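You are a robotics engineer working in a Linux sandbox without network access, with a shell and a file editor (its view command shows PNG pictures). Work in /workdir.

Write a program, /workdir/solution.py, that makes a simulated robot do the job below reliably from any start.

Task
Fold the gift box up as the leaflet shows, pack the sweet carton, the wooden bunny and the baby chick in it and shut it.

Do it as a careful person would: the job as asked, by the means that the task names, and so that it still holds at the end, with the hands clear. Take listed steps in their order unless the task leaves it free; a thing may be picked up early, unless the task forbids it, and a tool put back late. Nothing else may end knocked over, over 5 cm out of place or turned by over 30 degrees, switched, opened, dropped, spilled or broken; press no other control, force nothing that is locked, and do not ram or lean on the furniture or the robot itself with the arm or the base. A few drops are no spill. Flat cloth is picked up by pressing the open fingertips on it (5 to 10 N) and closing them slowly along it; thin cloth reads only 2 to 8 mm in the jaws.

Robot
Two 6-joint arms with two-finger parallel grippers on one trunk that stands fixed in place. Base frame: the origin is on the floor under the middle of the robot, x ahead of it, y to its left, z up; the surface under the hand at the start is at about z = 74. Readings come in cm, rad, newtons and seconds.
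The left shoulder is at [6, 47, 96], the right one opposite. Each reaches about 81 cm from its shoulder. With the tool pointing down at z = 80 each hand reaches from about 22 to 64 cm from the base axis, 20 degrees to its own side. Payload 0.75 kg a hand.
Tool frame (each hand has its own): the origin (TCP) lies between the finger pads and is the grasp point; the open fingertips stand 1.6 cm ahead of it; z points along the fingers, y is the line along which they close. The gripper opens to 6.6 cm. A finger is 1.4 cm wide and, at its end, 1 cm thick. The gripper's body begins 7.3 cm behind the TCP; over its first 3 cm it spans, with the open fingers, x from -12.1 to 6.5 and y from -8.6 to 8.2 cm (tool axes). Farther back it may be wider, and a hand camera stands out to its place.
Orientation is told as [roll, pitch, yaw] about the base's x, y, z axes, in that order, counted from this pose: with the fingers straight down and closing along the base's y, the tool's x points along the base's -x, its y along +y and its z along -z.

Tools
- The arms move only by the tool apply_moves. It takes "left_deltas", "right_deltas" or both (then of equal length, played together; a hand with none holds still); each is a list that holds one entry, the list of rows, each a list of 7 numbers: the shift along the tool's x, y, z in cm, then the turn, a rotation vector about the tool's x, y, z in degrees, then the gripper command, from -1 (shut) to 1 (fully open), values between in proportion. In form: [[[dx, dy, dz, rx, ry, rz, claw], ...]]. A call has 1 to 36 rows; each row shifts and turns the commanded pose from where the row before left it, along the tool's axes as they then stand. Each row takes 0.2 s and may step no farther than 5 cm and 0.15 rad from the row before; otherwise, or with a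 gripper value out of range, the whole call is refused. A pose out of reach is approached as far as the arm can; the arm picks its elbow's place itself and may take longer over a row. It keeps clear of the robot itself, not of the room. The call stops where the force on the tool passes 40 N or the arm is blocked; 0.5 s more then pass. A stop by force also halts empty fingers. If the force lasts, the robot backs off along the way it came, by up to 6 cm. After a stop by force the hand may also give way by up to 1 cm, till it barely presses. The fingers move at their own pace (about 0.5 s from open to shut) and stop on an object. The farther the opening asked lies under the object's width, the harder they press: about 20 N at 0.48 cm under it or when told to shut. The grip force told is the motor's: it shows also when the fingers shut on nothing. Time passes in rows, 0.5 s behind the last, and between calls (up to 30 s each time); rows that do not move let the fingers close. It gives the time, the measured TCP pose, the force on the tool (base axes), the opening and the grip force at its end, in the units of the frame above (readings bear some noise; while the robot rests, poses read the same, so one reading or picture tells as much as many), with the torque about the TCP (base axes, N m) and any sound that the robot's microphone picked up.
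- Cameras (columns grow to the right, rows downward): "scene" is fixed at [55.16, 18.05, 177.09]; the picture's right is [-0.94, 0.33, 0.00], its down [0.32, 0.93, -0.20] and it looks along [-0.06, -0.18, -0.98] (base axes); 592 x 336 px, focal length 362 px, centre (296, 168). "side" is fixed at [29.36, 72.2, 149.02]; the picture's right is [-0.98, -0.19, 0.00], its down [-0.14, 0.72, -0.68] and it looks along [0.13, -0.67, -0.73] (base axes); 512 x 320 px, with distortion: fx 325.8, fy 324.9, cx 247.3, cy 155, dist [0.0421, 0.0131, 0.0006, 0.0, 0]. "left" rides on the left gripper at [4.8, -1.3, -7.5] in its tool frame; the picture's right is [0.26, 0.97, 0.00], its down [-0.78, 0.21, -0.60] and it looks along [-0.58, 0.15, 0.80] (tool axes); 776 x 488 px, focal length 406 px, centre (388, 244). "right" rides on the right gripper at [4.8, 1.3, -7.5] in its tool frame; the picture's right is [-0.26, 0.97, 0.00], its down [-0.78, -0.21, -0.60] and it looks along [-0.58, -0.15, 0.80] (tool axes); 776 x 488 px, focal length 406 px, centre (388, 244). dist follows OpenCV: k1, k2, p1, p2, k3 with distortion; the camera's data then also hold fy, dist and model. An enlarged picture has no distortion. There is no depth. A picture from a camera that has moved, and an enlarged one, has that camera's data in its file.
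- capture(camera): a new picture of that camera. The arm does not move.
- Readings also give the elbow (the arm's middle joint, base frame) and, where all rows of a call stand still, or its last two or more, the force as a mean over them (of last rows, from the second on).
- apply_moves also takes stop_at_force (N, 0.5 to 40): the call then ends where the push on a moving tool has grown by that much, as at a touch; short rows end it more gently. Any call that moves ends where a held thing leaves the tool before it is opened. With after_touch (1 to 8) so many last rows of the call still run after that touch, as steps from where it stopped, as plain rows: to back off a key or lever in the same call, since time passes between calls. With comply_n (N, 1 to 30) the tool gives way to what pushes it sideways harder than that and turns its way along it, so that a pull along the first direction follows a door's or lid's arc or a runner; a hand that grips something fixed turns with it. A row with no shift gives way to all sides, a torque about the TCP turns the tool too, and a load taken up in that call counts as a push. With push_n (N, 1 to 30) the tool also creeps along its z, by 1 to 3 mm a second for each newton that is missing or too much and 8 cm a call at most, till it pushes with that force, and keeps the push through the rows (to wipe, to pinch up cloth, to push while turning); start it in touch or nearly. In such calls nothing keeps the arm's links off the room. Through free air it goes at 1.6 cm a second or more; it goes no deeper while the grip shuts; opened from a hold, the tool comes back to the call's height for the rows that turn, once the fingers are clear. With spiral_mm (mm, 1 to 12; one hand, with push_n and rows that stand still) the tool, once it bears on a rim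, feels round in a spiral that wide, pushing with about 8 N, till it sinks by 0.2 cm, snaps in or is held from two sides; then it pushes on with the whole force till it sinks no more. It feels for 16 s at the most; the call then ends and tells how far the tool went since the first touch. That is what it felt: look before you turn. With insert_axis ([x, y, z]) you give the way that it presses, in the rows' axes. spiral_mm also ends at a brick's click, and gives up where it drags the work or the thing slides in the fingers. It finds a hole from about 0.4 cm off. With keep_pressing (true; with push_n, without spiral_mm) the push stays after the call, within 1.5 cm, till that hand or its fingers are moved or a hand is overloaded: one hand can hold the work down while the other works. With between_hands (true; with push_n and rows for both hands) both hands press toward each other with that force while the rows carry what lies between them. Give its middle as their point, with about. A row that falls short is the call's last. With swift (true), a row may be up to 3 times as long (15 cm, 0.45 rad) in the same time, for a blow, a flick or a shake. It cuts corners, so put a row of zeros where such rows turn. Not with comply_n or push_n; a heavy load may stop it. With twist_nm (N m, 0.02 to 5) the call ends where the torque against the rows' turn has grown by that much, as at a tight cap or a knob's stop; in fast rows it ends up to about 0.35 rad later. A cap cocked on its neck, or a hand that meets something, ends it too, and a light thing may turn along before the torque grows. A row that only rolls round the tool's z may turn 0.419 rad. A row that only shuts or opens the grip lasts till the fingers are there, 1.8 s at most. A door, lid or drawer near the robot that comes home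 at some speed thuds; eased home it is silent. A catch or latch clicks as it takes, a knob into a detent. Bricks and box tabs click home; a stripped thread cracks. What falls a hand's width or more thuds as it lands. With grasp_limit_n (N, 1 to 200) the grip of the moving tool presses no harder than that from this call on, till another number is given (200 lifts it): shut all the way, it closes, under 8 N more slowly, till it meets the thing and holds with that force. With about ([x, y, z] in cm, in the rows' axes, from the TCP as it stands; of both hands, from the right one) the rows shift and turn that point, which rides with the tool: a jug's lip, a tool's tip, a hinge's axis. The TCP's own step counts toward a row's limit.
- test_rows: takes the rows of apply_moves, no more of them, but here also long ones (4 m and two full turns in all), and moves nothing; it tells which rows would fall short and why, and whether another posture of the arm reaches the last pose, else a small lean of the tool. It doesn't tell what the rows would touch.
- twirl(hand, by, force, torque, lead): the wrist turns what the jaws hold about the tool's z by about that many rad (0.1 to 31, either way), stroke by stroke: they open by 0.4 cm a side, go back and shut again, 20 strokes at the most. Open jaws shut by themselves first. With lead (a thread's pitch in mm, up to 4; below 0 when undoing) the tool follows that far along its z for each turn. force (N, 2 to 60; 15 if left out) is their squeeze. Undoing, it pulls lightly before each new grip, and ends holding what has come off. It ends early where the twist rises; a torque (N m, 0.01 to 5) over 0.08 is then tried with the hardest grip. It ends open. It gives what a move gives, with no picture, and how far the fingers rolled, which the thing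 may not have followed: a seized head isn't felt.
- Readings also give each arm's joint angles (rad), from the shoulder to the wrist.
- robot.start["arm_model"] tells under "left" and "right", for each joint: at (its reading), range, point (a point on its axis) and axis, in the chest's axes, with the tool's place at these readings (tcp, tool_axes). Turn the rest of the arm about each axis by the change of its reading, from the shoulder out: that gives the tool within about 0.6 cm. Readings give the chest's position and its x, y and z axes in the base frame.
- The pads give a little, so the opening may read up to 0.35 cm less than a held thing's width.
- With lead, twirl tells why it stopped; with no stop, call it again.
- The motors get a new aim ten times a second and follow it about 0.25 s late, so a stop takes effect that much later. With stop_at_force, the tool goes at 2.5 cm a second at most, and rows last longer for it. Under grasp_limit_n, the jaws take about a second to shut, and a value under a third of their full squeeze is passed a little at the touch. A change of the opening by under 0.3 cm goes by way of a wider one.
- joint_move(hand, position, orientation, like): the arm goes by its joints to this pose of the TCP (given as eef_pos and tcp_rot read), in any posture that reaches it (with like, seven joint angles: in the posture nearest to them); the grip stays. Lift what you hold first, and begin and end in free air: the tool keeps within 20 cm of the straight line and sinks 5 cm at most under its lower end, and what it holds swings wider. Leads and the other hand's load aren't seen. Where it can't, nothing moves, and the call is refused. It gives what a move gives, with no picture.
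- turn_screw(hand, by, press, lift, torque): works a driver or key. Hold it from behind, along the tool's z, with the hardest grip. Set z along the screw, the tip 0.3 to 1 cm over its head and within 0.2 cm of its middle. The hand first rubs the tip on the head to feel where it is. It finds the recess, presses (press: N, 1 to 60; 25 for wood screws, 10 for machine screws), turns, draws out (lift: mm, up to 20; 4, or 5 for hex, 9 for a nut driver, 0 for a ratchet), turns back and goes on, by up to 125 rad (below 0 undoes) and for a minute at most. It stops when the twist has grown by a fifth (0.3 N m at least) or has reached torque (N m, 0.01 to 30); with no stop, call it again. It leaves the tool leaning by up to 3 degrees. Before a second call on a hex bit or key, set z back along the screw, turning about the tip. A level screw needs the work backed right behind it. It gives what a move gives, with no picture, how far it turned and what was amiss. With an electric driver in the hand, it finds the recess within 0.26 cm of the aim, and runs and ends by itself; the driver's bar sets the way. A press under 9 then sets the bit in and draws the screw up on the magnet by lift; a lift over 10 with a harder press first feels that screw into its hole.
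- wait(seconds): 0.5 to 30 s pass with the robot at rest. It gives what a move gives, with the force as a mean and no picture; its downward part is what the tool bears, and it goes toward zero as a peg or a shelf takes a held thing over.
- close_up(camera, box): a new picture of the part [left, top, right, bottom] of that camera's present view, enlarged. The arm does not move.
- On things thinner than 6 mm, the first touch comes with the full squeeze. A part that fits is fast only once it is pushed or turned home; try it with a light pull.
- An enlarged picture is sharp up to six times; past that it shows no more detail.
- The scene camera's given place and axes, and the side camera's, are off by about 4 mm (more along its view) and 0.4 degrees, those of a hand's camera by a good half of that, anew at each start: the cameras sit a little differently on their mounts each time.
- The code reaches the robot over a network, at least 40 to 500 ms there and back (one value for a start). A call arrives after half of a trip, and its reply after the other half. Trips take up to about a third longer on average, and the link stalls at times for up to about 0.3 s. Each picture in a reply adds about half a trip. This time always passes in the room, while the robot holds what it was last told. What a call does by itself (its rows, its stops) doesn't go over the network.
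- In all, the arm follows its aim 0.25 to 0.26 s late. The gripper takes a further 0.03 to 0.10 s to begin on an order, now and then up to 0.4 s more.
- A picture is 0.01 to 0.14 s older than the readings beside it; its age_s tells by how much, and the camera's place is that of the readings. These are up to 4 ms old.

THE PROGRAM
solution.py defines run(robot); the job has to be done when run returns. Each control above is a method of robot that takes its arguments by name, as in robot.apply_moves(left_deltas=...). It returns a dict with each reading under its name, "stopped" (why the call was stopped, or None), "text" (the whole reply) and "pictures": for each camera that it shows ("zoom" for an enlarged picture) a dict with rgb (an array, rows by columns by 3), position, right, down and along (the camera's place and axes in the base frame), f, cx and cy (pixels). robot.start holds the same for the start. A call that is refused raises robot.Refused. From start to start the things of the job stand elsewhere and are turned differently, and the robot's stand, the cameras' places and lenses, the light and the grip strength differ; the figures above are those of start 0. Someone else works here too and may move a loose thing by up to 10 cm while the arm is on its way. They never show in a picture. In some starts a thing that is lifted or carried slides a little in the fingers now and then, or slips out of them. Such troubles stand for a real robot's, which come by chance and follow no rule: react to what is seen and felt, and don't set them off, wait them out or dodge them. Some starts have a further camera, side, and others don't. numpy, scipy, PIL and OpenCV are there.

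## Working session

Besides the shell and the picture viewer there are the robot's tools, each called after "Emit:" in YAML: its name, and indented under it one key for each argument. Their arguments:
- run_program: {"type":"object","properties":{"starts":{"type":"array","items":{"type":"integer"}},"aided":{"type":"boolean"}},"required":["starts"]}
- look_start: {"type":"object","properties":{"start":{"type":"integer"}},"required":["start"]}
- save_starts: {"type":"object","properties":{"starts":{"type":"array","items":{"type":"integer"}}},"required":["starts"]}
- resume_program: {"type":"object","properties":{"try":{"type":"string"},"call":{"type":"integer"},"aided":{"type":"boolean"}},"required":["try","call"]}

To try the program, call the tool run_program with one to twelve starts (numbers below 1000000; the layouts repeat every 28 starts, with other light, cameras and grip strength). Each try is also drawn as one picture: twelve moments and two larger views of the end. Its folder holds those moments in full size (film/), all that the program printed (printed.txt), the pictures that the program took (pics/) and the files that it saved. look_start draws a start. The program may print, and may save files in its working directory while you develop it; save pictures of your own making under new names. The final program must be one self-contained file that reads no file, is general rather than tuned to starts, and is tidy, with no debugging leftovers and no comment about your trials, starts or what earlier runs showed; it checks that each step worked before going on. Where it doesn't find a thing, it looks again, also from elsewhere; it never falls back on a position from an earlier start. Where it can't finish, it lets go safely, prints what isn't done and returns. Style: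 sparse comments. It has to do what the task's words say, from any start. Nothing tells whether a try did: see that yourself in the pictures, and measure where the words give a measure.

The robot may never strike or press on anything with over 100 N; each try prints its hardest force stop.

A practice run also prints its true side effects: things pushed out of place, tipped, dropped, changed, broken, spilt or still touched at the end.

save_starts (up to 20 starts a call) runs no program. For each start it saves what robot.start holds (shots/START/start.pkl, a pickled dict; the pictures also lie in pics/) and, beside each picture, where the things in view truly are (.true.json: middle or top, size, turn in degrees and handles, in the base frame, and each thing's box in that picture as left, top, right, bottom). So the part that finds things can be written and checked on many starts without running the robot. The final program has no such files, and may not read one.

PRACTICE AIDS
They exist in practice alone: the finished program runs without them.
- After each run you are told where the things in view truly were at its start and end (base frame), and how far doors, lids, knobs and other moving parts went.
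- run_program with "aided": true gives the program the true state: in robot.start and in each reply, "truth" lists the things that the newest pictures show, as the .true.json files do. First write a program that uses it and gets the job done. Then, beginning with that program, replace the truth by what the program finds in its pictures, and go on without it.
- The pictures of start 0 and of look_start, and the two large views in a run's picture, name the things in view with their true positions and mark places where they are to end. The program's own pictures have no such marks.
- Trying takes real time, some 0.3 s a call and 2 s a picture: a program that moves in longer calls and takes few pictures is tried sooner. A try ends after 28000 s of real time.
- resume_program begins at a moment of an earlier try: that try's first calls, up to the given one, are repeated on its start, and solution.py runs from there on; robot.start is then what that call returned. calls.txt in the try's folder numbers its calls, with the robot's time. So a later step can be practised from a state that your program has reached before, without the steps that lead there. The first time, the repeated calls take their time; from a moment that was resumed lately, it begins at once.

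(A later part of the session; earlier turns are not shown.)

```bash
cd /workdir; cat lg; cat mk; ls runs | tail -15; wc -l m_*.py dev.py
```

```text
#!/bin/bash
d=$(ls -d /workdir/runs/* | tail -1); n=$(basename $d | cut -c1-3)
for r in /workdir/runs/${n}_*; do echo $r; cat $r/log.txt | cut -c1-${1:-220}; done; date +%T
#!/bin/bash
# mk CLASS MINUTES [probe starts]
cat > /workdir/solution.py <<F
import sys;sys.path.insert(0,'/workdir')
from dev import *
LIMIT[0]=$(( $(date +%s) + $2 * 60 ))
if START in [$3]: PROBE.append(1)
def run(robot): go(robot,$1)
F
066_start21
066_start22
066_start5
067_start0
067_start12
067_start15
067_start21
067_start25
067_start27
067_start3
067_start30
067_start33
067_start47
067_start50
067_start7
  144 m_box.py
  174 m_cal.py
  165 m_core.py
  180 m_job.py
  180 m_motion.py
  113 m_plan.py
   86 m_room.py
  449 m_task.py
  246 m_vision.py
  115 dev.py
 1852 total
```

```bash
cd /workdir; cat m_task.py
```

```text
from m_plan import *

# ---------------------------------------------------------------- folding
PRELOADS = (3.6, 4.3, 3.0)
# each gift's way into the box, as y there and height over its final place; the bunny shoves the carton aside to make room
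WAYS_IN = {"carton": [(-3.8, 1.5), (-3.8, 0)], "bunny": [(1.3, 1.5), (1.3, 0.3), (-0.45, 0.3), (0, 0.3), (0, 0)], "chick": [(4.5, 1.4), (3.95, 0.2), (3.95, 0)]}


def rim_stance(p, inward, edge, tilt, lean, camera):
    """The pose with the lowest corner of the shut fingers' back at p, facing an edge of the card.

    The tool tilts along the edge and leans away from the card; its camera looks along the edge (1) or against it (-1)."""
    R = tool_axes(-Z, cross(camera * edge, -Z))
    R = turn(cross(inward, Z), lean) @ turn(cross(Z, edge), tilt) @ R
    return p - R[:, 1] * np.sign(R[:, 1] @ inward) - 0.7 * R[:, 0] * np.sign(R[:, 0] @ edge), R


def side_wall(h):
    return tuple(f"{h} {part}" for part in ("outer", "top", "inner", "front ear", "back ear"))


class Folder(Planner):
    def __init__(self, robot):
        super().__init__(robot)
        self.bent = {}

    def pressing(self, kind, g, seeds, spread, force, grip=-1, limit=6.5):
        """Ways to press the blank on the table: a place and a stance."""
        def plan(x, y, *stance):
            R = self.stance(g, *stance)
            return way(self.at(g, x, min(y, limit), CARD) + Z * bear(R, Z, gap_of(grip)), R, grip, -force * Z), ("floor", *side_wall(g)[:3])
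        return Hold(kind, plan, seeds, spread, force)

    def on_floor(self, g):
        """Ways to press the floor with both open fingertips, so that the blank can't turn."""
        def plan(x, y, heading, lean):
            R = turn(Z, -SIDE[g] * heading) @ self.stance(g, -lean, 0, 0)
            return way(self.at(g, x, min(y, 6.5), CARD) + Z * bear(R, Z), R, 1, -20 * Z), ("floor", "front", *side_wall(g)[:3])
        return Hold("floor", plan, [(-1, 2, 55, 35), (-1, 5, 70, 47), (0, 2, 20, 30)], (1.5, 2, 12, 8), 20)

    def on_flap(self, g):
        return self.pressing("flap", g, [(0, 18.5, 0, 17, -90), (0, 18.5, 0, 35, 90)], (0, 0.5, 0, 8, 0), 18, 1, 19.5)

    def on_front(self, g):
        """Ways to pinch the standing front wall."""
        def plan(y, out, camera):
            R = self.stance(g, 0, out, camera)
            return way(self.box.folded({"front": 91}).point([-WIDE - 3.6, SIDE[g] * min(y, 5.5), 0], "front"), R, grip_of(3)), ("front",)
        return Hold("front", plan, [(2.8, 35, -90), (4, 30, 90), (1.4, 33, -90)], (1, 7, 0), 7, pinch=True)

    def on_tuck(self, g):
        """Ways to pinch the standing tuck flap."""
        def plan(out, aside, camera):
            c, s = polar(out)
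            R = tool_axes(self.box.vector([-c, -SIDE[g] * s, 0], "tuck"), self.box.vector([0, 0, -SIDE[g] * camera], "tuck"))
            return way(self.box.point([TUCK_AT + 2.0, SIDE[g] * aside, 0], "tuck"), R, 0), ("tuck", "lid")
        return Hold("tuck", plan, [(35, 4, 1), (55, 5, 1), (55, 5, -1)], (12, 0.5, 0), 2, pinch=True)

    def behind(self, g):
        """Ways to set a finger behind the box, so that it can't slide away."""
        def plan(y, height, *stance):
            R, n = self.stance(g, *stance), -self.box.vector(Z, "back")
            return way(self.box.point([WIDE + height, SIDE[g] * y, 0], "back") + n * (0.1 + bear(R, n)), R, -1), ("back", "lid")
        return Hold("behind", plan, [(3, 3.5, 45, 65, camera) for camera in (0, 90, 180)], (1, 0.5, 8, 6, 30), 0)

    def catch_edge(self, h, p, R, inward):
        """Sets the shut fingertips on the table and slides them to p, against an edge. Gives how far from p it was felt, and the force on it."""
        arm, preload = self.arms[h], PRELOADS[(self.attempt - 1) % len(PRELOADS)]
        self.travel(h, p - 1.1 * inward + Z, R, -1)
        self.settle(h)
        self.move(h, way(p - 1.1 * inward, speed=3), way(push=-4 * Z))
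        level = p + (arm.pose[0] - p) * Z
        self.move(h, way(level, push=preload * inward - 4 * Z, speed=2), *[way(push=preload * inward - f * Z) for f in (3, 2.5)])
        for down in (1.5, 0.5, -0.5):  # rubber that sticks on the table slides once it presses less
            if (arm.pose[0] - p) @ inward > -0.45:
                break
            self.move(h, way(push=preload * inward - down * Z))
        error = level - p + np.interp((arm.pose[0] - p) @ inward, (-1.1, -0.4, 0, 0.6), (-0.7, 0, 0, 0.6)) * inward
        self.move(h, way(p + error, push=preload * inward - 1.5 * Z))
        return error, preload

    def lift_back(self, h):
        """Raises back wall, lid and tuck flap as one, by the flap's side edge."""
        inward, ahead = self.along(h, 0, -1, 0), self.box.vector(X)

        def pose(a, tilt):
            c, s = polar(a)
            ce, se = polar(a + min(a / 4, 3))
            R = turn(self.box.vector([ce, 0, se]), -SIDE[h] * np.interp(a, (0, 2, 10, 20, 36), (-4, 9, 14, 16, 35))) @ self.stance(h, -tilt, 0, 0)
            return self.at(h, WIDE + 17.7 * c, 7.84, 17.7 * s) - R[:, 1] * np.sign(R[:, 1] @ inward) + 0.7 * R[:, 0] * np.sign(R[:, 0] @ ahead), R

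        def plan(tilt):
            return [(way(*pose(a, tilt), -1), self.box.folded({"back": b, "lid": b / 4}), ("tuck", "lid")) for a, b in ((0, 0), (3, 2), (20, 17), (44, 38))]

        def act(tilt):
            error, preload = self.catch_edge(h, *pose(0, tilt), inward)

            def arc(*angles):
                return [way(pose(a, tilt)[0] + error, pose(a, tilt)[1], push=preload * inward, speed=12) for a in angles]
            self.move(h, *arc(0.5, 1.2, 2, 3, 6, 10, 15, 20, 25, 30, 35, 40, 44))
            self.wait(6)
            self.move(h, *arc(36, 28), way(), way(pose(28, tilt)[0] - 3 * inward))
            return {"back": 18, "lid": 4}
        return Step(h, plan, [(14,)], (4,), act, self.on_floor(OTHER[h]))

    def bend_back(self, h, angle):
        """Hooks the shut fingers behind the tuck flap and bends the back wall over."""
        now = self.box["back"]
        start = max(now - 14, 5)
        deep, rest = 7.84 - min(2.84, 17.8 * np.radians(now - start) * 0.8), max(0.6 * angle - 14, start)

        def pose(a, y, *option):
            c, s = polar(a)
            stance = (np.interp(a, (start, angle), ends) for ends in zip(option[:3], option[3:]))
            return self.at(h, WIDE + 17.8 * c + 0.9 * s, y, 17.8 * s - 0.9 * c), self.stance(h, *stance)

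        def plan(*option):
            return [(way(*pose(start, y, *option), -1), self.box, touched) for y, touched in ((10.5, ()), (deep, ("tuck", "lid")))] + \
                   [(way(*pose(a + 6, 5, *option), -1), self.box.folded({"back": a, "lid": 9}), ("tuck", "lid")) for a in np.linspace(now + 10, angle, 5)]

        def act(*option):
            self.travel(h, *pose(start, 10.5, *option), -1)
            self.move(h, way(*pose(start, deep, *option), speed=8), *[way(*pose(a, 5, *option), speed=12) for a in np.linspace(start, angle + 6, 14)[1:]])
            self.wait(8 if angle > 100 else 5)
            self.bent["back"] = angle
            self.move(h, *[way(*pose(a, 5, *option), speed=12) for a in np.linspace(angle, rest, 8)], way(*pose(rest, 11, *option)))
            return {"back": 0.58 * angle, "lid": 5}
        if now < 40:
            return Step(h, plan, [(0, 48, 90, 0, 48, 90)], (8, 2, 15, 8, 6, 20), act, self.on_floor(OTHER[h]))
        return Step(h, plan, [(0, 40, 60, 0, 20, 30), (0, 40, 0, 0, 25, 0)], (8, 4, 25, 8, 8, 25), act, self.on_flap(OTHER[h]))

    def carry(self, h, place):
        """Moves the box by its standing tuck flap."""
        boxes = [self.box.placed(at) for at in np.linspace(self.box.state[:3], place, 7)]

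        def pose(box, out, aside, back=0.0):
            c, s = polar(out)
            R = tool_axes(box.vector([-c, -SIDE[h] * s, 0], "tuck"), box.vector([0, 0, -SIDE[h]], "tuck"))
            return box.point([TUCK_AT + 1.0, SIDE[h] * aside, 0], "tuck") - back * R[:, 2], R

        def plan(*option):
            return [(way(*pose(box, *option), 0), box, ("tuck", "lid")) for box in boxes[::3]]

        def act(*option):
            path = [pose(box, *option) for box in boxes]
            self.travel(h, *pose(self.box, *option, 7), 1)
            self.confirm()
            self.move(h, way(*path[0], speed=8), way(grip=-1), way(), way(), way())
            self.carrying = True
            self.move(h, *[way(p + 3 * Z, R, speed=6) for p, R in path], way(), way())
            self.carrying, self.box = False, boxes[-1]
            self.move(h, way(*path[-1], speed=4), way(), way(grip=1), way(), way(), way(*pose(self.box, *option, 7), speed=8))
            return {}
        return Step(h, plan, [(30, 4), (55, 5)], (12, 0.5), act)

    def lift_front(self, h):
        """Raises the front wall by its edge."""
        forward, edge = self.box.vector(X), self.along(h, 0, 1, 0)

        def pose(a, aside, tilt, camera):
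            c, s = polar(a)
            r = np.interp(a, (30, 62), (5.98, 4.8))
            return rim_stance(self.at(h, -WIDE - r * c - 0.1 * s, aside, r * s), forward, edge, tilt, np.interp(a, (0, 6, 17), (-4, 10, 16)), camera)

        def plan(*option):
            return [(way(*pose(a, *option), -1), self.box.folded({"front": a}), ("front",)) for a in (0, 6, 17, 50, 95)]

        def act(*option):
            def arc(*angles):
                error, preload = self.catch_edge(h, *pose(0, *option), forward)
                self.move(h, *[way(pose(a, *option)[0] + error, pose(a, *option)[1], push=np.interp(a, (45, 72), (preload, 0)) * forward, speed=8) for a in angles])
            # a first short lift leaves the edge off the table, where the fingers get a safe hold of it
            arc(2, 4, 6, 11, 17, 24)
            self.wait(2)
            self.move(h, way(), way(pose(17, *option)[0] - 1.2 * forward))
            arc(2, 4, 6, 11, 17, 25, *np.linspace(33, 100, 11))
            self.wait(5)
            self.move(h, way(self.at(h, -9, option[0], 5.2), speed=8), way(self.at(h, -9.5, option[0], 7)))
            return {"front": 50}
        hold = self.pressing("far floor", OTHER[h], [(2, 3, -22, 30, 182)], (0.7, 0.5, 7, 7, 20), 18)
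        return Step(h, plan, [(3.5, 11, 1), (3.5, 11, -1)], (0.4, 3, 0), act, hold)

    def bend(self, h, name, spot, angle, seeds, spread, hold):
        """Pushes a panel over at a spot on its back and keeps it there a while, so that it springs back to stand square."""
        now = self.box[name]

        def pose(a, *option):
            R = self.stance(h, *(np.interp(a, (45, 148), ends) for ends in zip(option[:3], option[-3:])))
            box = self.box.folded({name: a})
            n = -box.vector(Z, name)
            overhang = 1.2 * np.clip(R[:, 2] @ n, 0, 0.6)  # the panel's free edge then rides on the finger's flank
            return box.point([spot[0], SIDE[h] * spot[1], 0], name) + n * (0.1 + overhang + bear(R, n)), R

        def plan(*option):
            return [(way(*pose(now - 22, *option), -1), self.box, ())] + [(way(*pose(a, *option), -1), self.box.folded({name: a}), (name,)) for a in np.linspace(now, angle, 7)]

        def act(*option):
            self.travel(h, *pose(now - 22, *option), -1)
            self.move(h, *[way(*pose(a, *option), speed=6) for a in np.linspace(now - 22, angle, 18)[1:]])
            self.wait(8)
            self.bent[name] = angle
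            self.move(h, *[way(*pose(a, *option), speed=8) for a in np.linspace(angle, 67, 7)[1:]])
            return {name: 0.59 * angle}
        return Step(h, plan, seeds, spread, act, hold)

    def bend_front(self, h, angle):
        return self.bend(h, "front", (-WIDE - 4.8, 2.2), angle, [(-22, 12, 90)], (6, 8, 20), self.on_flap(OTHER[h]))

    def fold_ear(self, h, wall, angle):
        x, seeds = (8.3, [(3, 45, 82, -24, 59, 70)]) if wall == "back" else (-8.3, [(-15, 8, 135, -7, 9, 185), (-18, 38, 40, -12, 62, 76)])
        return self.bend(h, f"{h} {wall} ear", (x, EAR_AT + 3.9), angle, seeds, (10, 10, 30) * 2, self.on_front(OTHER[h]))

    def fold_wing(self, h, angle):
        seeds = [(4, 68, 150, -50, 69, 182), (5, 60, 85, -45, 59, -80)]
        return self.bend(h, f"{h} wing", (16.8, WING_AT + 4.1), angle, seeds, (10, 8, 30) * 2, self.on_tuck(OTHER[h]))

    def square_back(self, h):
        """Pulls the back wall upright by its ear."""
        name = f"{h} back ear"
        boxes = [self.box.folded({"back": a, name: 90}) for a in (self.box["back"], 90)]

        def pose(box, tilt, camera, back=0):
            R = self.stance(h, 90 - box["back"] - tilt, 0, camera)
            return box.point([8.4, SIDE[h] * (EAR_AT + 3.6), 0], name) - back * R[:, 2], R

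        def plan(*option):
            return [(way(*pose(box, *option), grip_of(2)), box, (name, f"{h} front ear")) for box in boxes]

        def act(*option):
            self.travel(h, *pose(boxes[0], *option, 5), grip_of(3))
            self.move(h, way(*pose(boxes[0], *option), speed=6), *[way(grip=-1)] * 4)
            self.move(h, way(*pose(boxes[1], *option), push=-4 * Z, speed=2), *[way(push=-4 * Z)] * 15)
            self.move(h, way(), *[way(grip=grip_of(3))] * 3, way(*pose(boxes[1], *option, 5), speed=8))
            return {"back": 85, name: 90}
        return Step(h, plan, [(45, 0), (38, 180)], (6, 0), act, self.on_front(OTHER[h]))

    def rolled(self, h, outer, over):
        top = min(0.7 * over, 90)
        return self.box.folded({f"{h} outer": outer, f"{h} top": top, f"{h} inner": over - top})

    def lift_side(self, h):
        """Bends a side flap's free end up by its edge."""
        inward, edge = self.along(h, 0, -1, 0), -self.box.vector(X)

        def pose(a, x, tilt):
            c, s = polar(a)
            return rim_stance(self.at(h, x, 15.4 + 5.98 * c, 5.98 * s), inward, edge, np.interp(a, (2, 20), (7, tilt)), np.interp(a, (0, 9, 33), (-4, 10, 25)), -1)

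        def plan(*option):
            return [(way(*pose(a, *option), -1), self.rolled(h, 0, a), (f"{h} inner",)) for a in (0, 20, 33, 62)]

        def act(*option):
            error, preload = self.catch_edge(h, *pose(0, *option), inward)
            self.move(h, *[way(pose(a, *option)[0] + error + np.interp(a, (0, 14), (0, 0.4)) * inward, pose(a, *option)[1], push=-preload * self.along(h, 0, *polar(a)), speed=8)
                           for a in (2, 5, 9, 19, 33, 48, 62)])
            self.wait(4)
            self.move(h, way(*pose(45, *option), speed=8), way(pose(30, *option)[0] - 3 * inward))
            return {f"{h} top": 5, f"{h} inner": 23}
        return Step(h, plan, [(0, 0)], (0.4, 5), act, self.on_front(OTHER[h]))

    def on_side(self, h, box, lean, gap, reach, x, tilt, camera=0):
        """The pose with the inner finger on the back of a side wall's free end, that far from its crease."""
        inward, inner = self.along(h, 0, -1, 0), f"{h} inner"
        R = turn(cross(inward, Z), lean) @ self.stance(h, -tilt, 0, camera)
        n, out = -box.vector(Z, inner), -R[:, 1] * np.sign(R[:, 1] @ inward)
        under = (5.8 - reach) * np.tan(np.radians(np.clip(90 - lean - box[f"{h} outer"] - box.over(h), 0, 35)))
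        p = box.point([x, SIDE[h] * (INNER_AT + reach), 0], inner) + n * (0.1 + under + bear(R, n, -1)) + (0.5 + gap / 2) * out
        return p, R, grip_of(gap)

    def raise_side(self, h):
        """Gets under a side wall's lifted end and pushes the wall up against the ears."""
        inward, over = self.along(h, 0, -1, 0), self.box.over(h)
        boxes = [self.rolled(h, *a) for a in ((10, over + 28), (24, max(over + 28, 54)), (44, 63), (66, 68), (89, 80), (62, 62), (40, 36))]

        def entry(x, tilt, late):
            R = self.on_side(h, self.box, 28, 0, 0, x, tilt)[1]
            edges = [self.rolled(h, 0, over + a).point([x, SIDE[h] * 21.4, 0], f"{h} inner") for a in (0, 10, 22)]
            under = R[:, 2] * min(edges[0][2] - TABLE - 0.65, 1.6) / -R[2, 2] - R[:, 1] * np.sign(R[:, 1] @ inward) + 0.3 * inward
            return [way(edges[0] + under - 1.8 * inward, R, -1)] + [way(edge + under, speed=4) for edge in edges]

        def course(x, tilt, late):
            return [way(*self.on_side(h, box, lean, 0, reach, x, np.interp(box[f"{h} outer"], (0, 90), (tilt, late))), speed=6)
                    for box, lean, reach in zip(boxes, (28, 26, 22, 20, 20, 20, 22), (3.6, 3, 2.8, 2.6, 2.6, 2.6, 2.6))]

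        def plan(*option):
            return [(point, box, side_wall(h)) for point, box in zip(entry(*option)[:1] + course(*option), [self.box] + boxes)]

        def act(*option):
            self.travel(h, *entry(*option)[0][:3])
            self.move(h, *entry(*option), *course(*option)[:5], *[way()] * 15)
            self.move(h, *course(*option)[5:])
            return {f"{h} outer": 48, f"{h} top": 10, f"{h} inner": 28}
        return Step(h, plan, [(0, 0, 28)], (0.4, 5, 4), act, self.on_front(OTHER[h]))

    def roll_side(self, h):
        """Pushes a raised side wall against the ears, creases its top flat, rolls it over and draws its tabs into their slots between the fingers."""
        inward = self.along(h, 0, -1, 0)
        outer, top, inner = (self.box[name] for name in side_wall(h)[:3])
        # the wall's three folds, the tool's lean and opening, and the finger's place on the inner wall
        course = [(outer, top, inner, 16, 3, 0.7)] + [(a, top + 8, inner + 8, lean, 3, 0.6) for a, lean in ((outer + 4, 16), (max(75, outer), 12), (91, 6))]
        course += [(90, 90, 0, 0, 3, -0.25)]
        course += [(90, 88, max(a, inner - 25), 0, *rest) for a, *rest in ((20, 2.8, 0.9), (47, 2.4, 2.0), (67, 2, 2.4), (82, 1.5, 2.6), (92, 0.7, 2.5))]
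        boxes = [self.box.folded(dict(zip(side_wall(h), c[:3]))) for c in course]

        def path(x, tilt, late, camera):
            poses = [self.on_side(h, box, *c[3:], x, np.interp(c[0], (50, 90), (tilt, late)), camera) for box, c in zip(boxes, course)]
            return [(poses[0][0] - 2 * self.box.vector(Z, f"{h} inner"), *poses[0][1:])] + poses

        def plan(*option):
            return [(way(*pose), box, side_wall(h)) for pose, box in zip(path(*option), [self.box] + boxes)]

        def act(*option):
            poses = path(*option)
            p, R, _ = poses[-1]
            self.travel(h, *poses[0])
            self.move(h, *[way(*pose, speed=5) for pose in poses[1:5]])
            self.move(h, way(*poses[5], push=inward - 2 * Z, speed=2), way(push=2 * inward - 6 * Z), way(push=3 * inward - 10 * Z))
            self.wait(5)
            self.move(h, way(push=2 * inward - 4 * Z), way(push=inward - 2 * Z))
            for pose in poses[6:-1]:
                self.move(h, way(*pose, speed=2), way())
            for lift in (0.3, 0.7, 1.2):
                self.move(h, way(p + lift * Z, R, -1, speed=1), *[way()] * 5, grasp_limit_n=10)
                if self.arms[h].gap < 0.8:
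                    break
            if self.arms[h].gap < 1.3:
                self.move(h, way(), way(), way(p - 0.9 * Z, push=-6 * Z, speed=2), way(push=-6 * Z), grasp_limit_n=3)
            self.move(h, way(grip=grip_of(2.5), push=-3 * Z), way(), way(p - 4.5 * R[:, 2], speed=8), grasp_limit_n=200)
            return {f"{h} outer": 90, f"{h} top": 88, f"{h} inner": 92}
        return Step(h, plan, [(0, 15, 22, 180), (0.8, 16, 38, 0)], (0.4, 6, 3, 0), act, self.on_front(OTHER[h]))

    def click_side(self, h):
        """Presses a rolled wall down till its tabs click."""
        def pose(x, *stance):
            R = self.stance(h, *stance)
            return self.at(h, x, 8.85, HIGH + 0.3) + Z * bear(R, Z), R

        def plan(*option):
            return [(way(*pose(*option), -1), self.box, side_wall(h)[:3])]

        def act(*option):
            p, R = pose(*option)
            self.travel(h, p + 1.5 * Z, R, -1)
            self.move(h, way(p, speed=3), way(push=-6 * Z), way(push=-14 * Z), *[way(push=-23 * Z)] * 3)
            self.move(h, way(), way(p + 3 * Z, speed=8))
            return {f"{h} outer": 90, f"{h} top": 90, f"{h} inner": 90}
        return Step(h, plan, [(0, -14, 4, 180), (0, -33, 4, 0)], (0.3, 6, 2, 8), act, self.on_front(OTHER[h]))

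    def pack(self, h, gift):
        arm, wide = self.arms[h], grip_of(gift.width + 1.5)

        def poses(ahead, out, flip, pick_ahead, pick_out):
            R = turn(Z, gift.heading + flip - self.box.state[2]) @ self.stance(h, ahead + pick_ahead, out + pick_out, 180)
            S = self.stance(h, ahead, out, 180)
            height, x = 0.25 + bear(R, Z, gift.width + 1.5), 0.5 - 0.6 * polar(flip)[0] * (gift.name == "bunny")
            course = [self.box.point([x, y, 0.1 + max(height, 0.15 + bear(S, Z, gift.width)) + up]) for y, up in WAYS_IN[gift.name]]
            return gift.foot + height * Z, R, [course[0] + 7 * Z] + course, S

        def plan(*option):
            p, R, course, S = poses(*option)
            return [(way(p + up * Z, R, wide), self.box, ()) for up in (0, 8)] + [None] + \
                   [(way(goal, S, grip_of(gift.width)), self.box, ("floor",)) for goal in (course[0], course[1], course[-1])]

        def set_down(R, course):
            self.travel(h, course[0], R, load=gift.width)
            self.settle(h)
            self.move(h, way(course[1], speed=8))
            if abs(arm.gap - gift.width) > 1.3 or arm.pose[0][2] > course[1][2] + 0.9:
                raise Failed(f"the {gift.name} did not get down")
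            self.move(h, *[way(p, speed=3) for p in course[2:]], way())
            self.carrying = False
            self.move(h, way(grip=grip_of(arm.gap + 0.5)), way(), way(), way(course[-1] + 1.2 * Z, speed=3), way(course[1] + 2 * Z), way(course[0], speed=8), grasp_limit_n=200)

        def act(*option):
            p, R, course, S = poses(*option)
            self.travel(h, p + 5.5 * Z, R, wide)
            self.settle(h)
            self.confirm()
            p = p + self.aim(h, gift)
            self.move(h, way(p + 4 * Z, speed=6), way(p), way(), way(grip=-1), *[way()] * 5, grasp_limit_n=14)
            if abs(arm.gap - gift.width) > 1.3:
                raise Failed(f"the {gift.name} is not in the fingers")
            self.carrying = True
            try:
                self.move(h, way(p + 8 * Z, speed=10))
                set_down(S, course)
            except Failed:
                if self.carrying and arm.gap > 1.5:
                    self.back_out(h)
                    set_down(R, [p + 8 * Z, p + 1.5 * Z, p])
                raise
            self.note({gift.name: Gift(gift.name, [*course[-1][:2], TABLE + CARD], self.box.state[2] - option[2])})
            return {}
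        seeds = [(-18, 0, flip, 0, 0) for flip in (0, 180) + (90, 270) * (gift.name == "chick")]
        return Step(h, plan, seeds, (2, 0.7, 0, 2.5, 0.7 if gift.name == "chick" else 1.6), act)

    def fold_tuck(self, h, angle):
        """Pinches the tuck flap from the side and turns it about its crease."""
        now, left = self.box["tuck"], self.box.folded({"tuck": 0.6 * angle})

        def bent(a):
            return self.box.folded({"tuck": a, "lid": self.box["lid"] + min((a - now) / 2, 9)})

        def pose(box, slant, camera, back=0.0):
            c, s = polar(slant)
            R = tool_axes(box.vector([-s, -SIDE[h] * c, 0], "tuck"), box.vector([0, 0, camera], "tuck"))
            return box.point([TUCK_AT + 2.8, SIDE[h] * 5.8, 0], "tuck") - back * R[:, 2], R

        def plan(*option):
            boxes = [bent(a) for a in np.linspace(now, angle, 5)]
            return [(way(*pose(self.box, *option, 5), 0), self.box, ("tuck",))] + [(way(*pose(box, *option), -0.9), box, ("tuck", f"{h} wing")) for box in boxes]

        def act(*option):
            self.travel(h, *pose(self.box, *option, 5), 0.3)
            self.move(h, way(*pose(self.box, *option), speed=6), *[way(grip=-1)] * 4)
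            self.move(h, *[way(*pose(bent(a), *option), speed=5) for a in np.linspace(now, angle, 12)[1:]])
            self.wait(7)
            self.move(h, way(*pose(bent(0.8 * angle), *option), speed=5), way(*pose(left, *option)), *[way(grip=-0.4)] * 3, way(*pose(left, *option, 6), speed=8))
            return {"tuck": 0.59 * angle}
        return Step(h, plan, [(17, 1), (17, -1)], (10, 0), act, self.behind(OTHER[h]))

    def shut_lid(self, h):
        """Brings the lid down with a finger on the tuck flap, which it bends in, and then with the other one on the lid."""
        back, tuck, total = self.box["back"], self.box["tuck"], self.box["back"] + self.box["lid"]
        course = [(total, tuck - 25), (total, tuck), (total + 14, tuck + 16)] + [c for c in [(122, 98), (138, 112), (148, 113), (157, 111)] if c[0] > total + 18]
        boxes, ends = ([self.box.folded({"lid": a - back, "tuck": t}) for a, t in part] for part in (course, ((167, 100), (180, 90))))

        def path(y, out, first, last, camera):
            poses = []
            for box, (a, _) in zip(boxes, course):
                R, n = self.stance(h, np.interp(a, (100, 150), (first, last)), out, camera), -box.vector(Z, "tuck")
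                rear = R[:, 1] * np.sign(R[:, 1] @ self.box.vector(X))
                p = box.point([TUCK_AT + 2.7, SIDE[h] * y, 0], "tuck") + n * (0.1 + 0.7 * abs(R[:, 0] @ n) + max(n @ rear, 0))
                poses.append((p + 2.25 * rear, R, grip_of(4.5)))
            return poses + [(box.point([TUCK_AT - 4.2, SIDE[h] * y, 0], "lid") + Z * (0.1 + 0.7 * abs(R[2, 0])) - 3.2 * rear, R, grip_of(6.4)) for box in ends]

        def plan(*option):
            return [(way(*pose), box, ("tuck", "lid")) for pose, box in zip(path(*option), [self.box] + boxes[1:] + ends)]

        def act(*option):
            poses = path(*option)
            self.travel(h, *poses[0])
            for pose in poses[1:]:
                self.move(h, way(*pose, speed=4))
            self.move(h, way(push=-6 * Z), way(push=-10 * Z))
            self.wait(10)
            self.move(h, way(poses[-1][0] + 5 * Z, speed=5))
            return {"lid": 178 - back, "tuck": 90}
        return Step(h, plan, [(0, 25, 0, -12, 90), (0, 25, 0, -12, -90)], (1, 8, 8, 4, 0), act, self.behind(OTHER[h]))
```

```bash
cd /workdir; cat m_job.py; cat dev.py
```

```text
from m_task import *

# ---------------------------------------------------------------- the job
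FLOOR = [(x, y) for x in (-5.5, 0, 5.5, 10) for y in (-9, -4.5, 0, 4.5, 9)]
LEFT_FLAP, RIGHT_FLAP = ([(x, s * y) for x in (-5.5, 0, 5.5) for y in (13, 17, 21.5)] for s in (1, -1))
# for each stage of the work: the ranges of x, y, yaw and distance from the right shoulder in which the arms do well, and the table that it needs
PLACES = {
    "front wall": ([(41.5, 43.5), (7, 15), (-12, 2), (0, 69)], FLOOR + LEFT_FLAP + RIGHT_FLAP + [(-13.3, 3.5), (-13.3, -3.5)] + [(-11, y) for y in (-12, -6, 0, 6, 12)]),
    "right side": ([(33, 42), (6, 14), (-5, 10), (0, 67)], FLOOR + LEFT_FLAP + RIGHT_FLAP + [(0, -23.8)]),
    "rest": ([(33, 38), (-1, 8), (8, 16), (0, 58.5)], FLOOR + LEFT_FLAP + [(0, 23.8)] + [(x, -13) for x in (-4, 2, 8)]),
}


class Job(Folder):
    def __init__(self, robot):
        super().__init__(robot)
        self.held = None
        self.tries = Counter()
        self.clicked = Counter()
        self.packed = False

    def better_place(self, stage):
        """Where the box had better stand for a stage of the work, or None if it stands well enough."""
        (ranges, spots), now = map(np.array, PLACES[stage]), self.box.state[:3]
        places = np.r_[[now], np.stack(np.meshgrid(np.arange(26, 48, 0.5), np.arange(-6, 25), np.arange(-20, 25, 4)), -1).reshape(-1, 3)]
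        figures = np.c_[places, np.linalg.norm(places[:, :2] - self.arms["right"].shoulder[:2], axis=1)]
        cost = (((figures - np.clip(figures, *ranges.T)) / [1.5, 3, 10, 2.5]) ** 2).sum(1) + 0.002 * (((places - now) / [1, 1, 3]) ** 2).sum(1)
        c, s = polar(places[:, 2:])
        x, y = places[:, :1] + c * spots[:, 0] - s * spots[:, 1], places[:, 1:2] + s * spots[:, 0] + c * spots[:, 1]
        free = map_coordinates(self.free, [(x - TABLE_X[0, 0]) / CELL, (y - TABLE_Y[0, 0]) / CELL], order=1)
        for gift in self.gifts.values():
            if not self.inside(gift):
                free = np.minimum(free, np.hypot(x - gift.foot[0], y - gift.foot[1]) - 4)
        cost += 8 * (np.maximum(1.1 - free, 0) ** 2).sum(1) + 0.2 * np.maximum(2.5 - free.min(1), 0)
        return places[cost.argmin()] if cost[0] > cost.min() + 0.7 else None

    def take_hold(self, g, hold, grasp):
        p, R, grip, *_ = hold.plan(*grasp)[0]
        back = -5 * R[:, 2] if hold.pinch else 1.2 * Z
        self.travel(g, p + back, R, grip)
        self.confirm()
        self.move(g, way(p, speed=5), *[way(grip=-1)] * (4 * hold.pinch), way(push=-hold.force / 2 * Z), way(push=-hold.force * Z))
        self.held = g, hold.kind, [way(), *[way(grip=grip)] * (3 * hold.pinch), way(p + back, speed=6)]

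    def let_go(self):
        if self.held:
            (g, _, release), self.held = self.held, None
            self.move(g, *release)
            self.watch(g)

    def perform(self, hands, make):
        """Does a step with the hand that has room for it, the other one holding the box meanwhile. make(hand) gives the step."""
        if self.held and OTHER[self.held[0]] in hands:
            step = make(OTHER[self.held[0]])
            if step.hold and step.hold.kind == self.held[1]:
                room, option, _ = self.choose(step)
                if room > 0.1:
                    return step.act(*option)
        self.let_go()
        choices = []
        for step in map(make, hands):
            if not step.hold:
                self.rest(OTHER[step.h])
            choices.append((*self.choose(step, step.hold), step))
            if choices[-1][0] > 0.25:
                break
        room, option, grasp, step = max(choices, key=lambda choice: choice[0])
        if room < -1:
            raise Failed("there is no room to work")
        if step.hold:
            self.watch(step.h)
            self.take_hold(OTHER[step.h], step.hold, grasp)
            self.look()
            step = make(step.h)
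            step.seeds = option[None]
            option = self.choose(step)[1]
        else:
            self.rest(OTHER[step.h])
        return step.act(*option)

    def wanting(self, name, wish, least):
        return self.box[name] < (wish if self.tries[f"fold the {name}"] < 2 else least)

    def overfold(self, name, first):
        """How far to push a crease so that it springs back to square."""
        return min(self.bent[name] + (89 - self.box[name]) / 0.6, 168) if name in self.bent else first

    def moving(self, stage):
        place = self.better_place(stage) if self.tries[f"move the box for the {stage}"] < 2 else None
        return place is not None and (f"move the box for the {stage}", HANDS, lambda h: self.carry(h, place))

    def walls(self):
        box = self.box
        if box["back"] < 9:
            return "lift the back wall", HANDS, self.lift_back
        if box["back"] < 62:
            return "raise the back wall", HANDS, lambda h: self.bend_back(h, 88 if box["back"] < 40 else 138)
        if box["front"] < 30:
            return self.moving("front wall") or ("lift the front wall", HANDS, self.lift_front)
        if "front" not in self.bent and self.bent.get("back", 0) < 150:
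            return "fold the back", HANDS, lambda h: self.bend_back(h, 152)
        if self.wanting("front", 76, 68):
            return "fold the front", HANDS, lambda h: self.bend_front(h, self.overfold("front", 147))
        if all(box[f"{h} outer"] < 8 and box.over(h) < 12 for h in HANDS) and (move := self.moving("right side")):
            return move
        for side in HANDS:
            for wall, angle in (("back", 148), ("front", 152)):
                if self.wanting(name := f"{side} {wall} ear", 78, 65):
                    return f"fold the {name}", [side], lambda h: self.fold_ear(h, wall, self.overfold(name, angle))
        if abs(box["back"] - 88) > 5.5 and self.tries["square the back wall"] < 2:
            return "square the back wall", ["right"], self.square_back

    def sides(self):
        box = self.box
        for h in HANDS[::-1]:
            if box[f"{h} outer"] < 25 and box.over(h) < 15:
                return (h == "left" and self.moving("rest")) or (f"lift the {h} side", [h], self.lift_side)
            if box[f"{h} outer"] < 25:
                return f"raise the {h} side", [h], self.raise_side
            if box[f"{h} outer"] < 80 or box.over(h) < 155:
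                return f"roll the {h} side in", [h], self.roll_side
            if self.clicked[h] < 2 and self.tries[f"click the {h} side home"] < 2:
                return f"click the {h} side home", [h], self.click_side

    def packing(self):
        if self.packed:
            return None
        self.let_go()
        for h in HANDS:
            self.rest(h)
        self.find_gifts()
        for name in GIFTS:
            if name not in self.gifts:
                raise Failed(f"the {name} is not to be seen")
            if not self.inside(self.gifts[name]):
                self.note({}, but=name)
                return self.moving("rest") or (f"pack the {name}", HANDS[::-1], lambda h: self.pack(h, self.gifts[name]))
        self.packed = True

    def lid(self):
        box = self.box
        if box["back"] + box["lid"] < 125:
            for side in HANDS:
                if self.wanting(name := f"{side} wing", 88, 82):
                    return f"fold the {name}", [side], lambda h: self.fold_wing(h, self.overfold(name, 156))
            if self.wanting("tuck", 45, 30):
                return "fold the tuck", ["right"], lambda h: self.fold_tuck(h, 95)
        if box["back"] + box["lid"] < 172:
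            return "shut the lid", ["right"], self.shut_lid

    def next_step(self):
        """What is to be done next: its name, the hands that can do it, and what makes the step for a hand."""
        begun = any(self.box[f"{h} outer"] > 25 for h in HANDS)
        return (not begun and self.walls()) or self.sides() or self.packing() or self.lid()

    def get_clear(self):
        self.carrying = False
        for h in HANDS:
            if not self.held or self.held[0] != h:
                self.back_out(h)
        self.let_go()

    def work(self):
        while todo := self.next_step():
            name, hands, make = todo
            self.tries[name] += 1
            self.attempt = self.tries[name]
            if self.attempt > 7:
                raise Failed(f"could not {name}")
            clicks, folds = self.clicks, {}
            try:
                folds = self.perform(hands, make)
            except Failed:
                self.get_clear()
            self.clicked[hands[0]] += self.clicks - clicks
            for h in HANDS:
                if h not in self.parked and not (self.held and self.held[0] == h):
                    self.watch(h)
            self.look(folds)
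        self.let_go()
import pickle, time, copy, traceback, os
os.environ['OMP_NUM_THREADS']=os.environ['OPENBLAS_NUM_THREADS']='1'
from m_job import *
cv2.setNumThreads(1)
np.set_printoptions(precision=1,suppress=True,linewidth=200)
T0=time.time();LIMIT=[1e12];PROBE=[]
START=int(os.getcwd().split('start')[-1]) if 'start' in os.getcwd() else -1
class Spy:
    def __init__(s,robot,n=0):
        s.r=robot;s.start=robot.start;s.Refused=robot.Refused;s.n=n;s.truth={};s.fresh=set();s.t=0;s.last={}
        s.take(robot.start)
    def take(s,r):
        s.t=r.get('time_s',s.t)
        for t in r.get('truth') or []: s.truth[t['name']]=t;s.fresh.add(t['name'])
    def __getattr__(s,k):
        if k.startswith('__'): raise AttributeError(k)
        def f(**a):
            s.n+=1
            r=getattr(s.r,k)(**a); s.take(r)
            return r
        return f
def log(*a,f='log.txt',**k):
    with open(f,'a') as o: print(*a,file=o,**k)
def vlog(*a,**k): log(*a,f='verbose.txt',**k)
def both(*a,**k): log(*a,**k);vlog(*a,**k)
def tkey(n): return 'gift box '+{'front':'front wall','back':'back wall','tuck':'tuck flap'}.get(n,n.replace('outer','outer wall').replace('inner','inner wall').replace('top','wall top').replace('wing','lid wing'))
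def abbr(n): return ''.join(w[0] for w in n.split()).upper()+('' if ' ' in n else n[1])
def to_cal(M,p):
    a,b,(dy,)=M.frame;return turn(Z,dy)@(np.array(p,float)-[*a,0])+[*b,0]
def true_box(M):
    T=M.robot.truth;b=T['gift box']
    return Box([*to_cal(M,b['centre'])[:2],b['yaw']+90+M.frame[2][0]]+[T[tkey(n)]['now'] if tkey(n) in T else M.box[n] for n in NAMES[1:]])
def short(M,state=None,key='a'):
    T=M.robot.truth;last=M.robot.last.setdefault(key,{});out=[]
    if state is None:
        if 'gift box' not in T: return ''
        state=true_box(M).state;b=T['gift box'];ex=[b['centre'][2],b['tilt']]
    else: ex=[74.1,0]
    for n,v in zip(NAMES[1:],state[3:]):
        if abs(v-last.get(n,0))>1.5: last[n]=v;out.append(abbr(n)+f'{v:.0f}')
    v=np.r_[state[:3],ex]
    if np.abs((v-last.get('box',0))/[.25,.25,1.5,.25,1.5]).max()>1: last['box']=v;out.append('box(%.1f %.1f %.0f'%tuple(v[:3])+(' z%.1f t%.0f)'%tuple(v[3:]) if v[3]>74.25 or v[4]>1 else ')'))
    for k in('sweet carton','wooden bunny','baby chick'):
        if k in T:
            t=T[k];v=np.r_[to_cal(M,t['centre']),t['yaw'],t['tilt']]
            if k in last and np.abs((v-last[k])/[.3,.3,.3,5,5]).max()>1:
                out.append(k.split()[1]+'(%.1f %.1f %.1f %.0f t%.0f)'%(*Box(state).local(v[:3]),v[3]-state[2],v[4]));last[k]=v
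            last.setdefault(k,v)
    return ' '.join(out)
def pack_view(v): return dict(png=cv2.imencode('.png',v.rgb)[1],f=v.f,cx=v.centre[0],cy=v.centre[1],pose=(v.p,v.R))
def unpack_view(d): return View(dict(d,rgb=cv2.imdecode(d['png'],1)),d['pose'])
class Dev(Job):
    aided=False
    frame=((0,0),(0,0),(0,))
    def ckpt(s):
        rb,rp=s.robot,s.reply;s.robot=s.reply=None;lens=s.lens;s.lens=copy.copy(lens)
        s.lens.__dict__={k:v for k,v in lens.__dict__.items() if k in('f','centre','size','p','R')}
        pickle.dump((s,rb.n,rb.truth),open(f'ck_{rb.n}.pkl','wb'));s.robot,s.reply=rb,rp
    def move(s,h,*p,**a):
        try: super().move(h,*p,**a)
        finally:
            arm=s.arms[h];heard=' '.join(l for l in s.reply.get('text','').split('\n') if 'heard' in l)[:80]
            vlog('  ',s.robot.n,h[0],'%.1f %.1f %.2f'%tuple(s.box.local(arm.pose[0])+[0,0,.1]),'e %.1f %.1f %.1f'%tuple(s.box.R[0].T@(arm.pose[0]-arm.goal[0])),'f %.0f %.0f %.0f'%tuple(arm.force),'g%.1f'%arm.gap,short(s,key='v'),heard)
    def call(s,name,**a):
        r=super().call(name,**a)
        if 'out of reach' in r.get('text',''): both(' [SHORT',s.robot.n,[l[:300] for l in r['text'].split('\n') if 'out of reach' in l],']',end='')
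        if r.get('stopped'): both(' [STOP',s.robot.n,r['stopped'][:70]+']',end='')
        return r
    def travel(s,h,*p,**a):
        super().travel(h,*p,**a)
        if s.box and (t:=short(s,key='v')): vlog('  ',s.robot.n,h[0],'travel',t)
    def choose(s,work,hold=None,**k):
        r=super().choose(work,hold,**k);vlog('   chose',work.h,'%.1f'%r[0],r[1],r[2]);log(' %s%s%.1f'%(work.h[0],'+'*bool(hold),r[0]),end='');return r
    def next_step(s):
        if time.time()>LIMIT[0] or (PROBE and s.box['back']>30): raise Failed('real time is up')
        s.ckpt();n=s.robot.n;todo=super().next_step()
        if todo: both('\n%d %ds cpu%d %dm'%(n,s.robot.t,time.process_time(),(time.time()-T0)/60),todo[0]+':',end='');vlog()
        return todo
    def perform(s,*a):
        try: return super().perform(*a)
        except Failed as e: both(' FAILED',e,end='');raise
    def record(s,views,prior,folds,kind):
        R=s.robot
        if s.aided:
            for y,h in((12,'left'),(-12,'right')):
                if kind=='look' and any(tkey(n) not in R.fresh for n in NAMES[1:] if (h in n or ' ' not in n) and not('ear' in n and s.box.over(h)>150)): s.around(s.box.point([0,y,3]),6)
        rec=dict(kind=kind,prior=prior,folds=folds,state=true_box(s).state if s.aided else None,fresh=set(R.fresh),truth=copy.deepcopy(R.truth),held=s.held and s.held[:2],
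            arms={h:(*a.pose,a.grip,a.q+a.offset) for h,a in s.arms.items()},views=[pack_view(v) for v in views],tries=dict(s.tries))
        pickle.dump(rec,open(f'look_{R.n:04d}.pkl','wb'))
    def aim(s,h,gift):
        d=super().aim(h,gift);log(' aim',d,end='');return d
class Aided(Dev):
    aided=True
    def look(s,folds={}):
        s.robot.fresh=set();prior=s.box.state;views=s.views();s.record(views,prior,folds,'look')
        s.box=true_box(s);both(' ->',short(s),end='');vlog()
    def confirm(s):
        s.robot.fresh=set();views=s.views()[:1];s.record(views,s.box.state,{},'confirm')
        if np.abs((true_box(s).state-s.box.state)[:3]/[.7,.7,4]).max()>1: raise Failed('the box has moved')
    def calibrate(s):
        super().calibrate();t=true_box(s)
        s.frame=(t.state[:2],s.box.state[:2],(s.box.state[2]-t.state[2],))
        log('cal',s.box.state[:3],t.state[:3],[np.degrees(a.offset) for a in s.arms.values()],{k:(g.foot,round(g.heading)) for k,g in s.gifts.items()},end='')
def go(robot,cls,resume=None,then=None):
    if resume:
        M,n,T=pickle.load(open('/workdir/runs/'+resume,'rb'));M.__class__=cls;M.robot=Spy(robot,n);M.reply=robot.start;M.robot.truth={**T,**M.robot.truth}
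    else: M=cls(Spy(robot))
    try:
        if not resume: M.calibrate()
        if then: then(M)
        else: M.work()
        both('\nDONE')
    except Exception as e:
        both('\nEND',e if isinstance(e,Failed) else traceback.format_exc()[-1200:])
    M.ckpt();both(M.robot.n,'%ds cpu%d'%(M.robot.t,time.process_time()))
```

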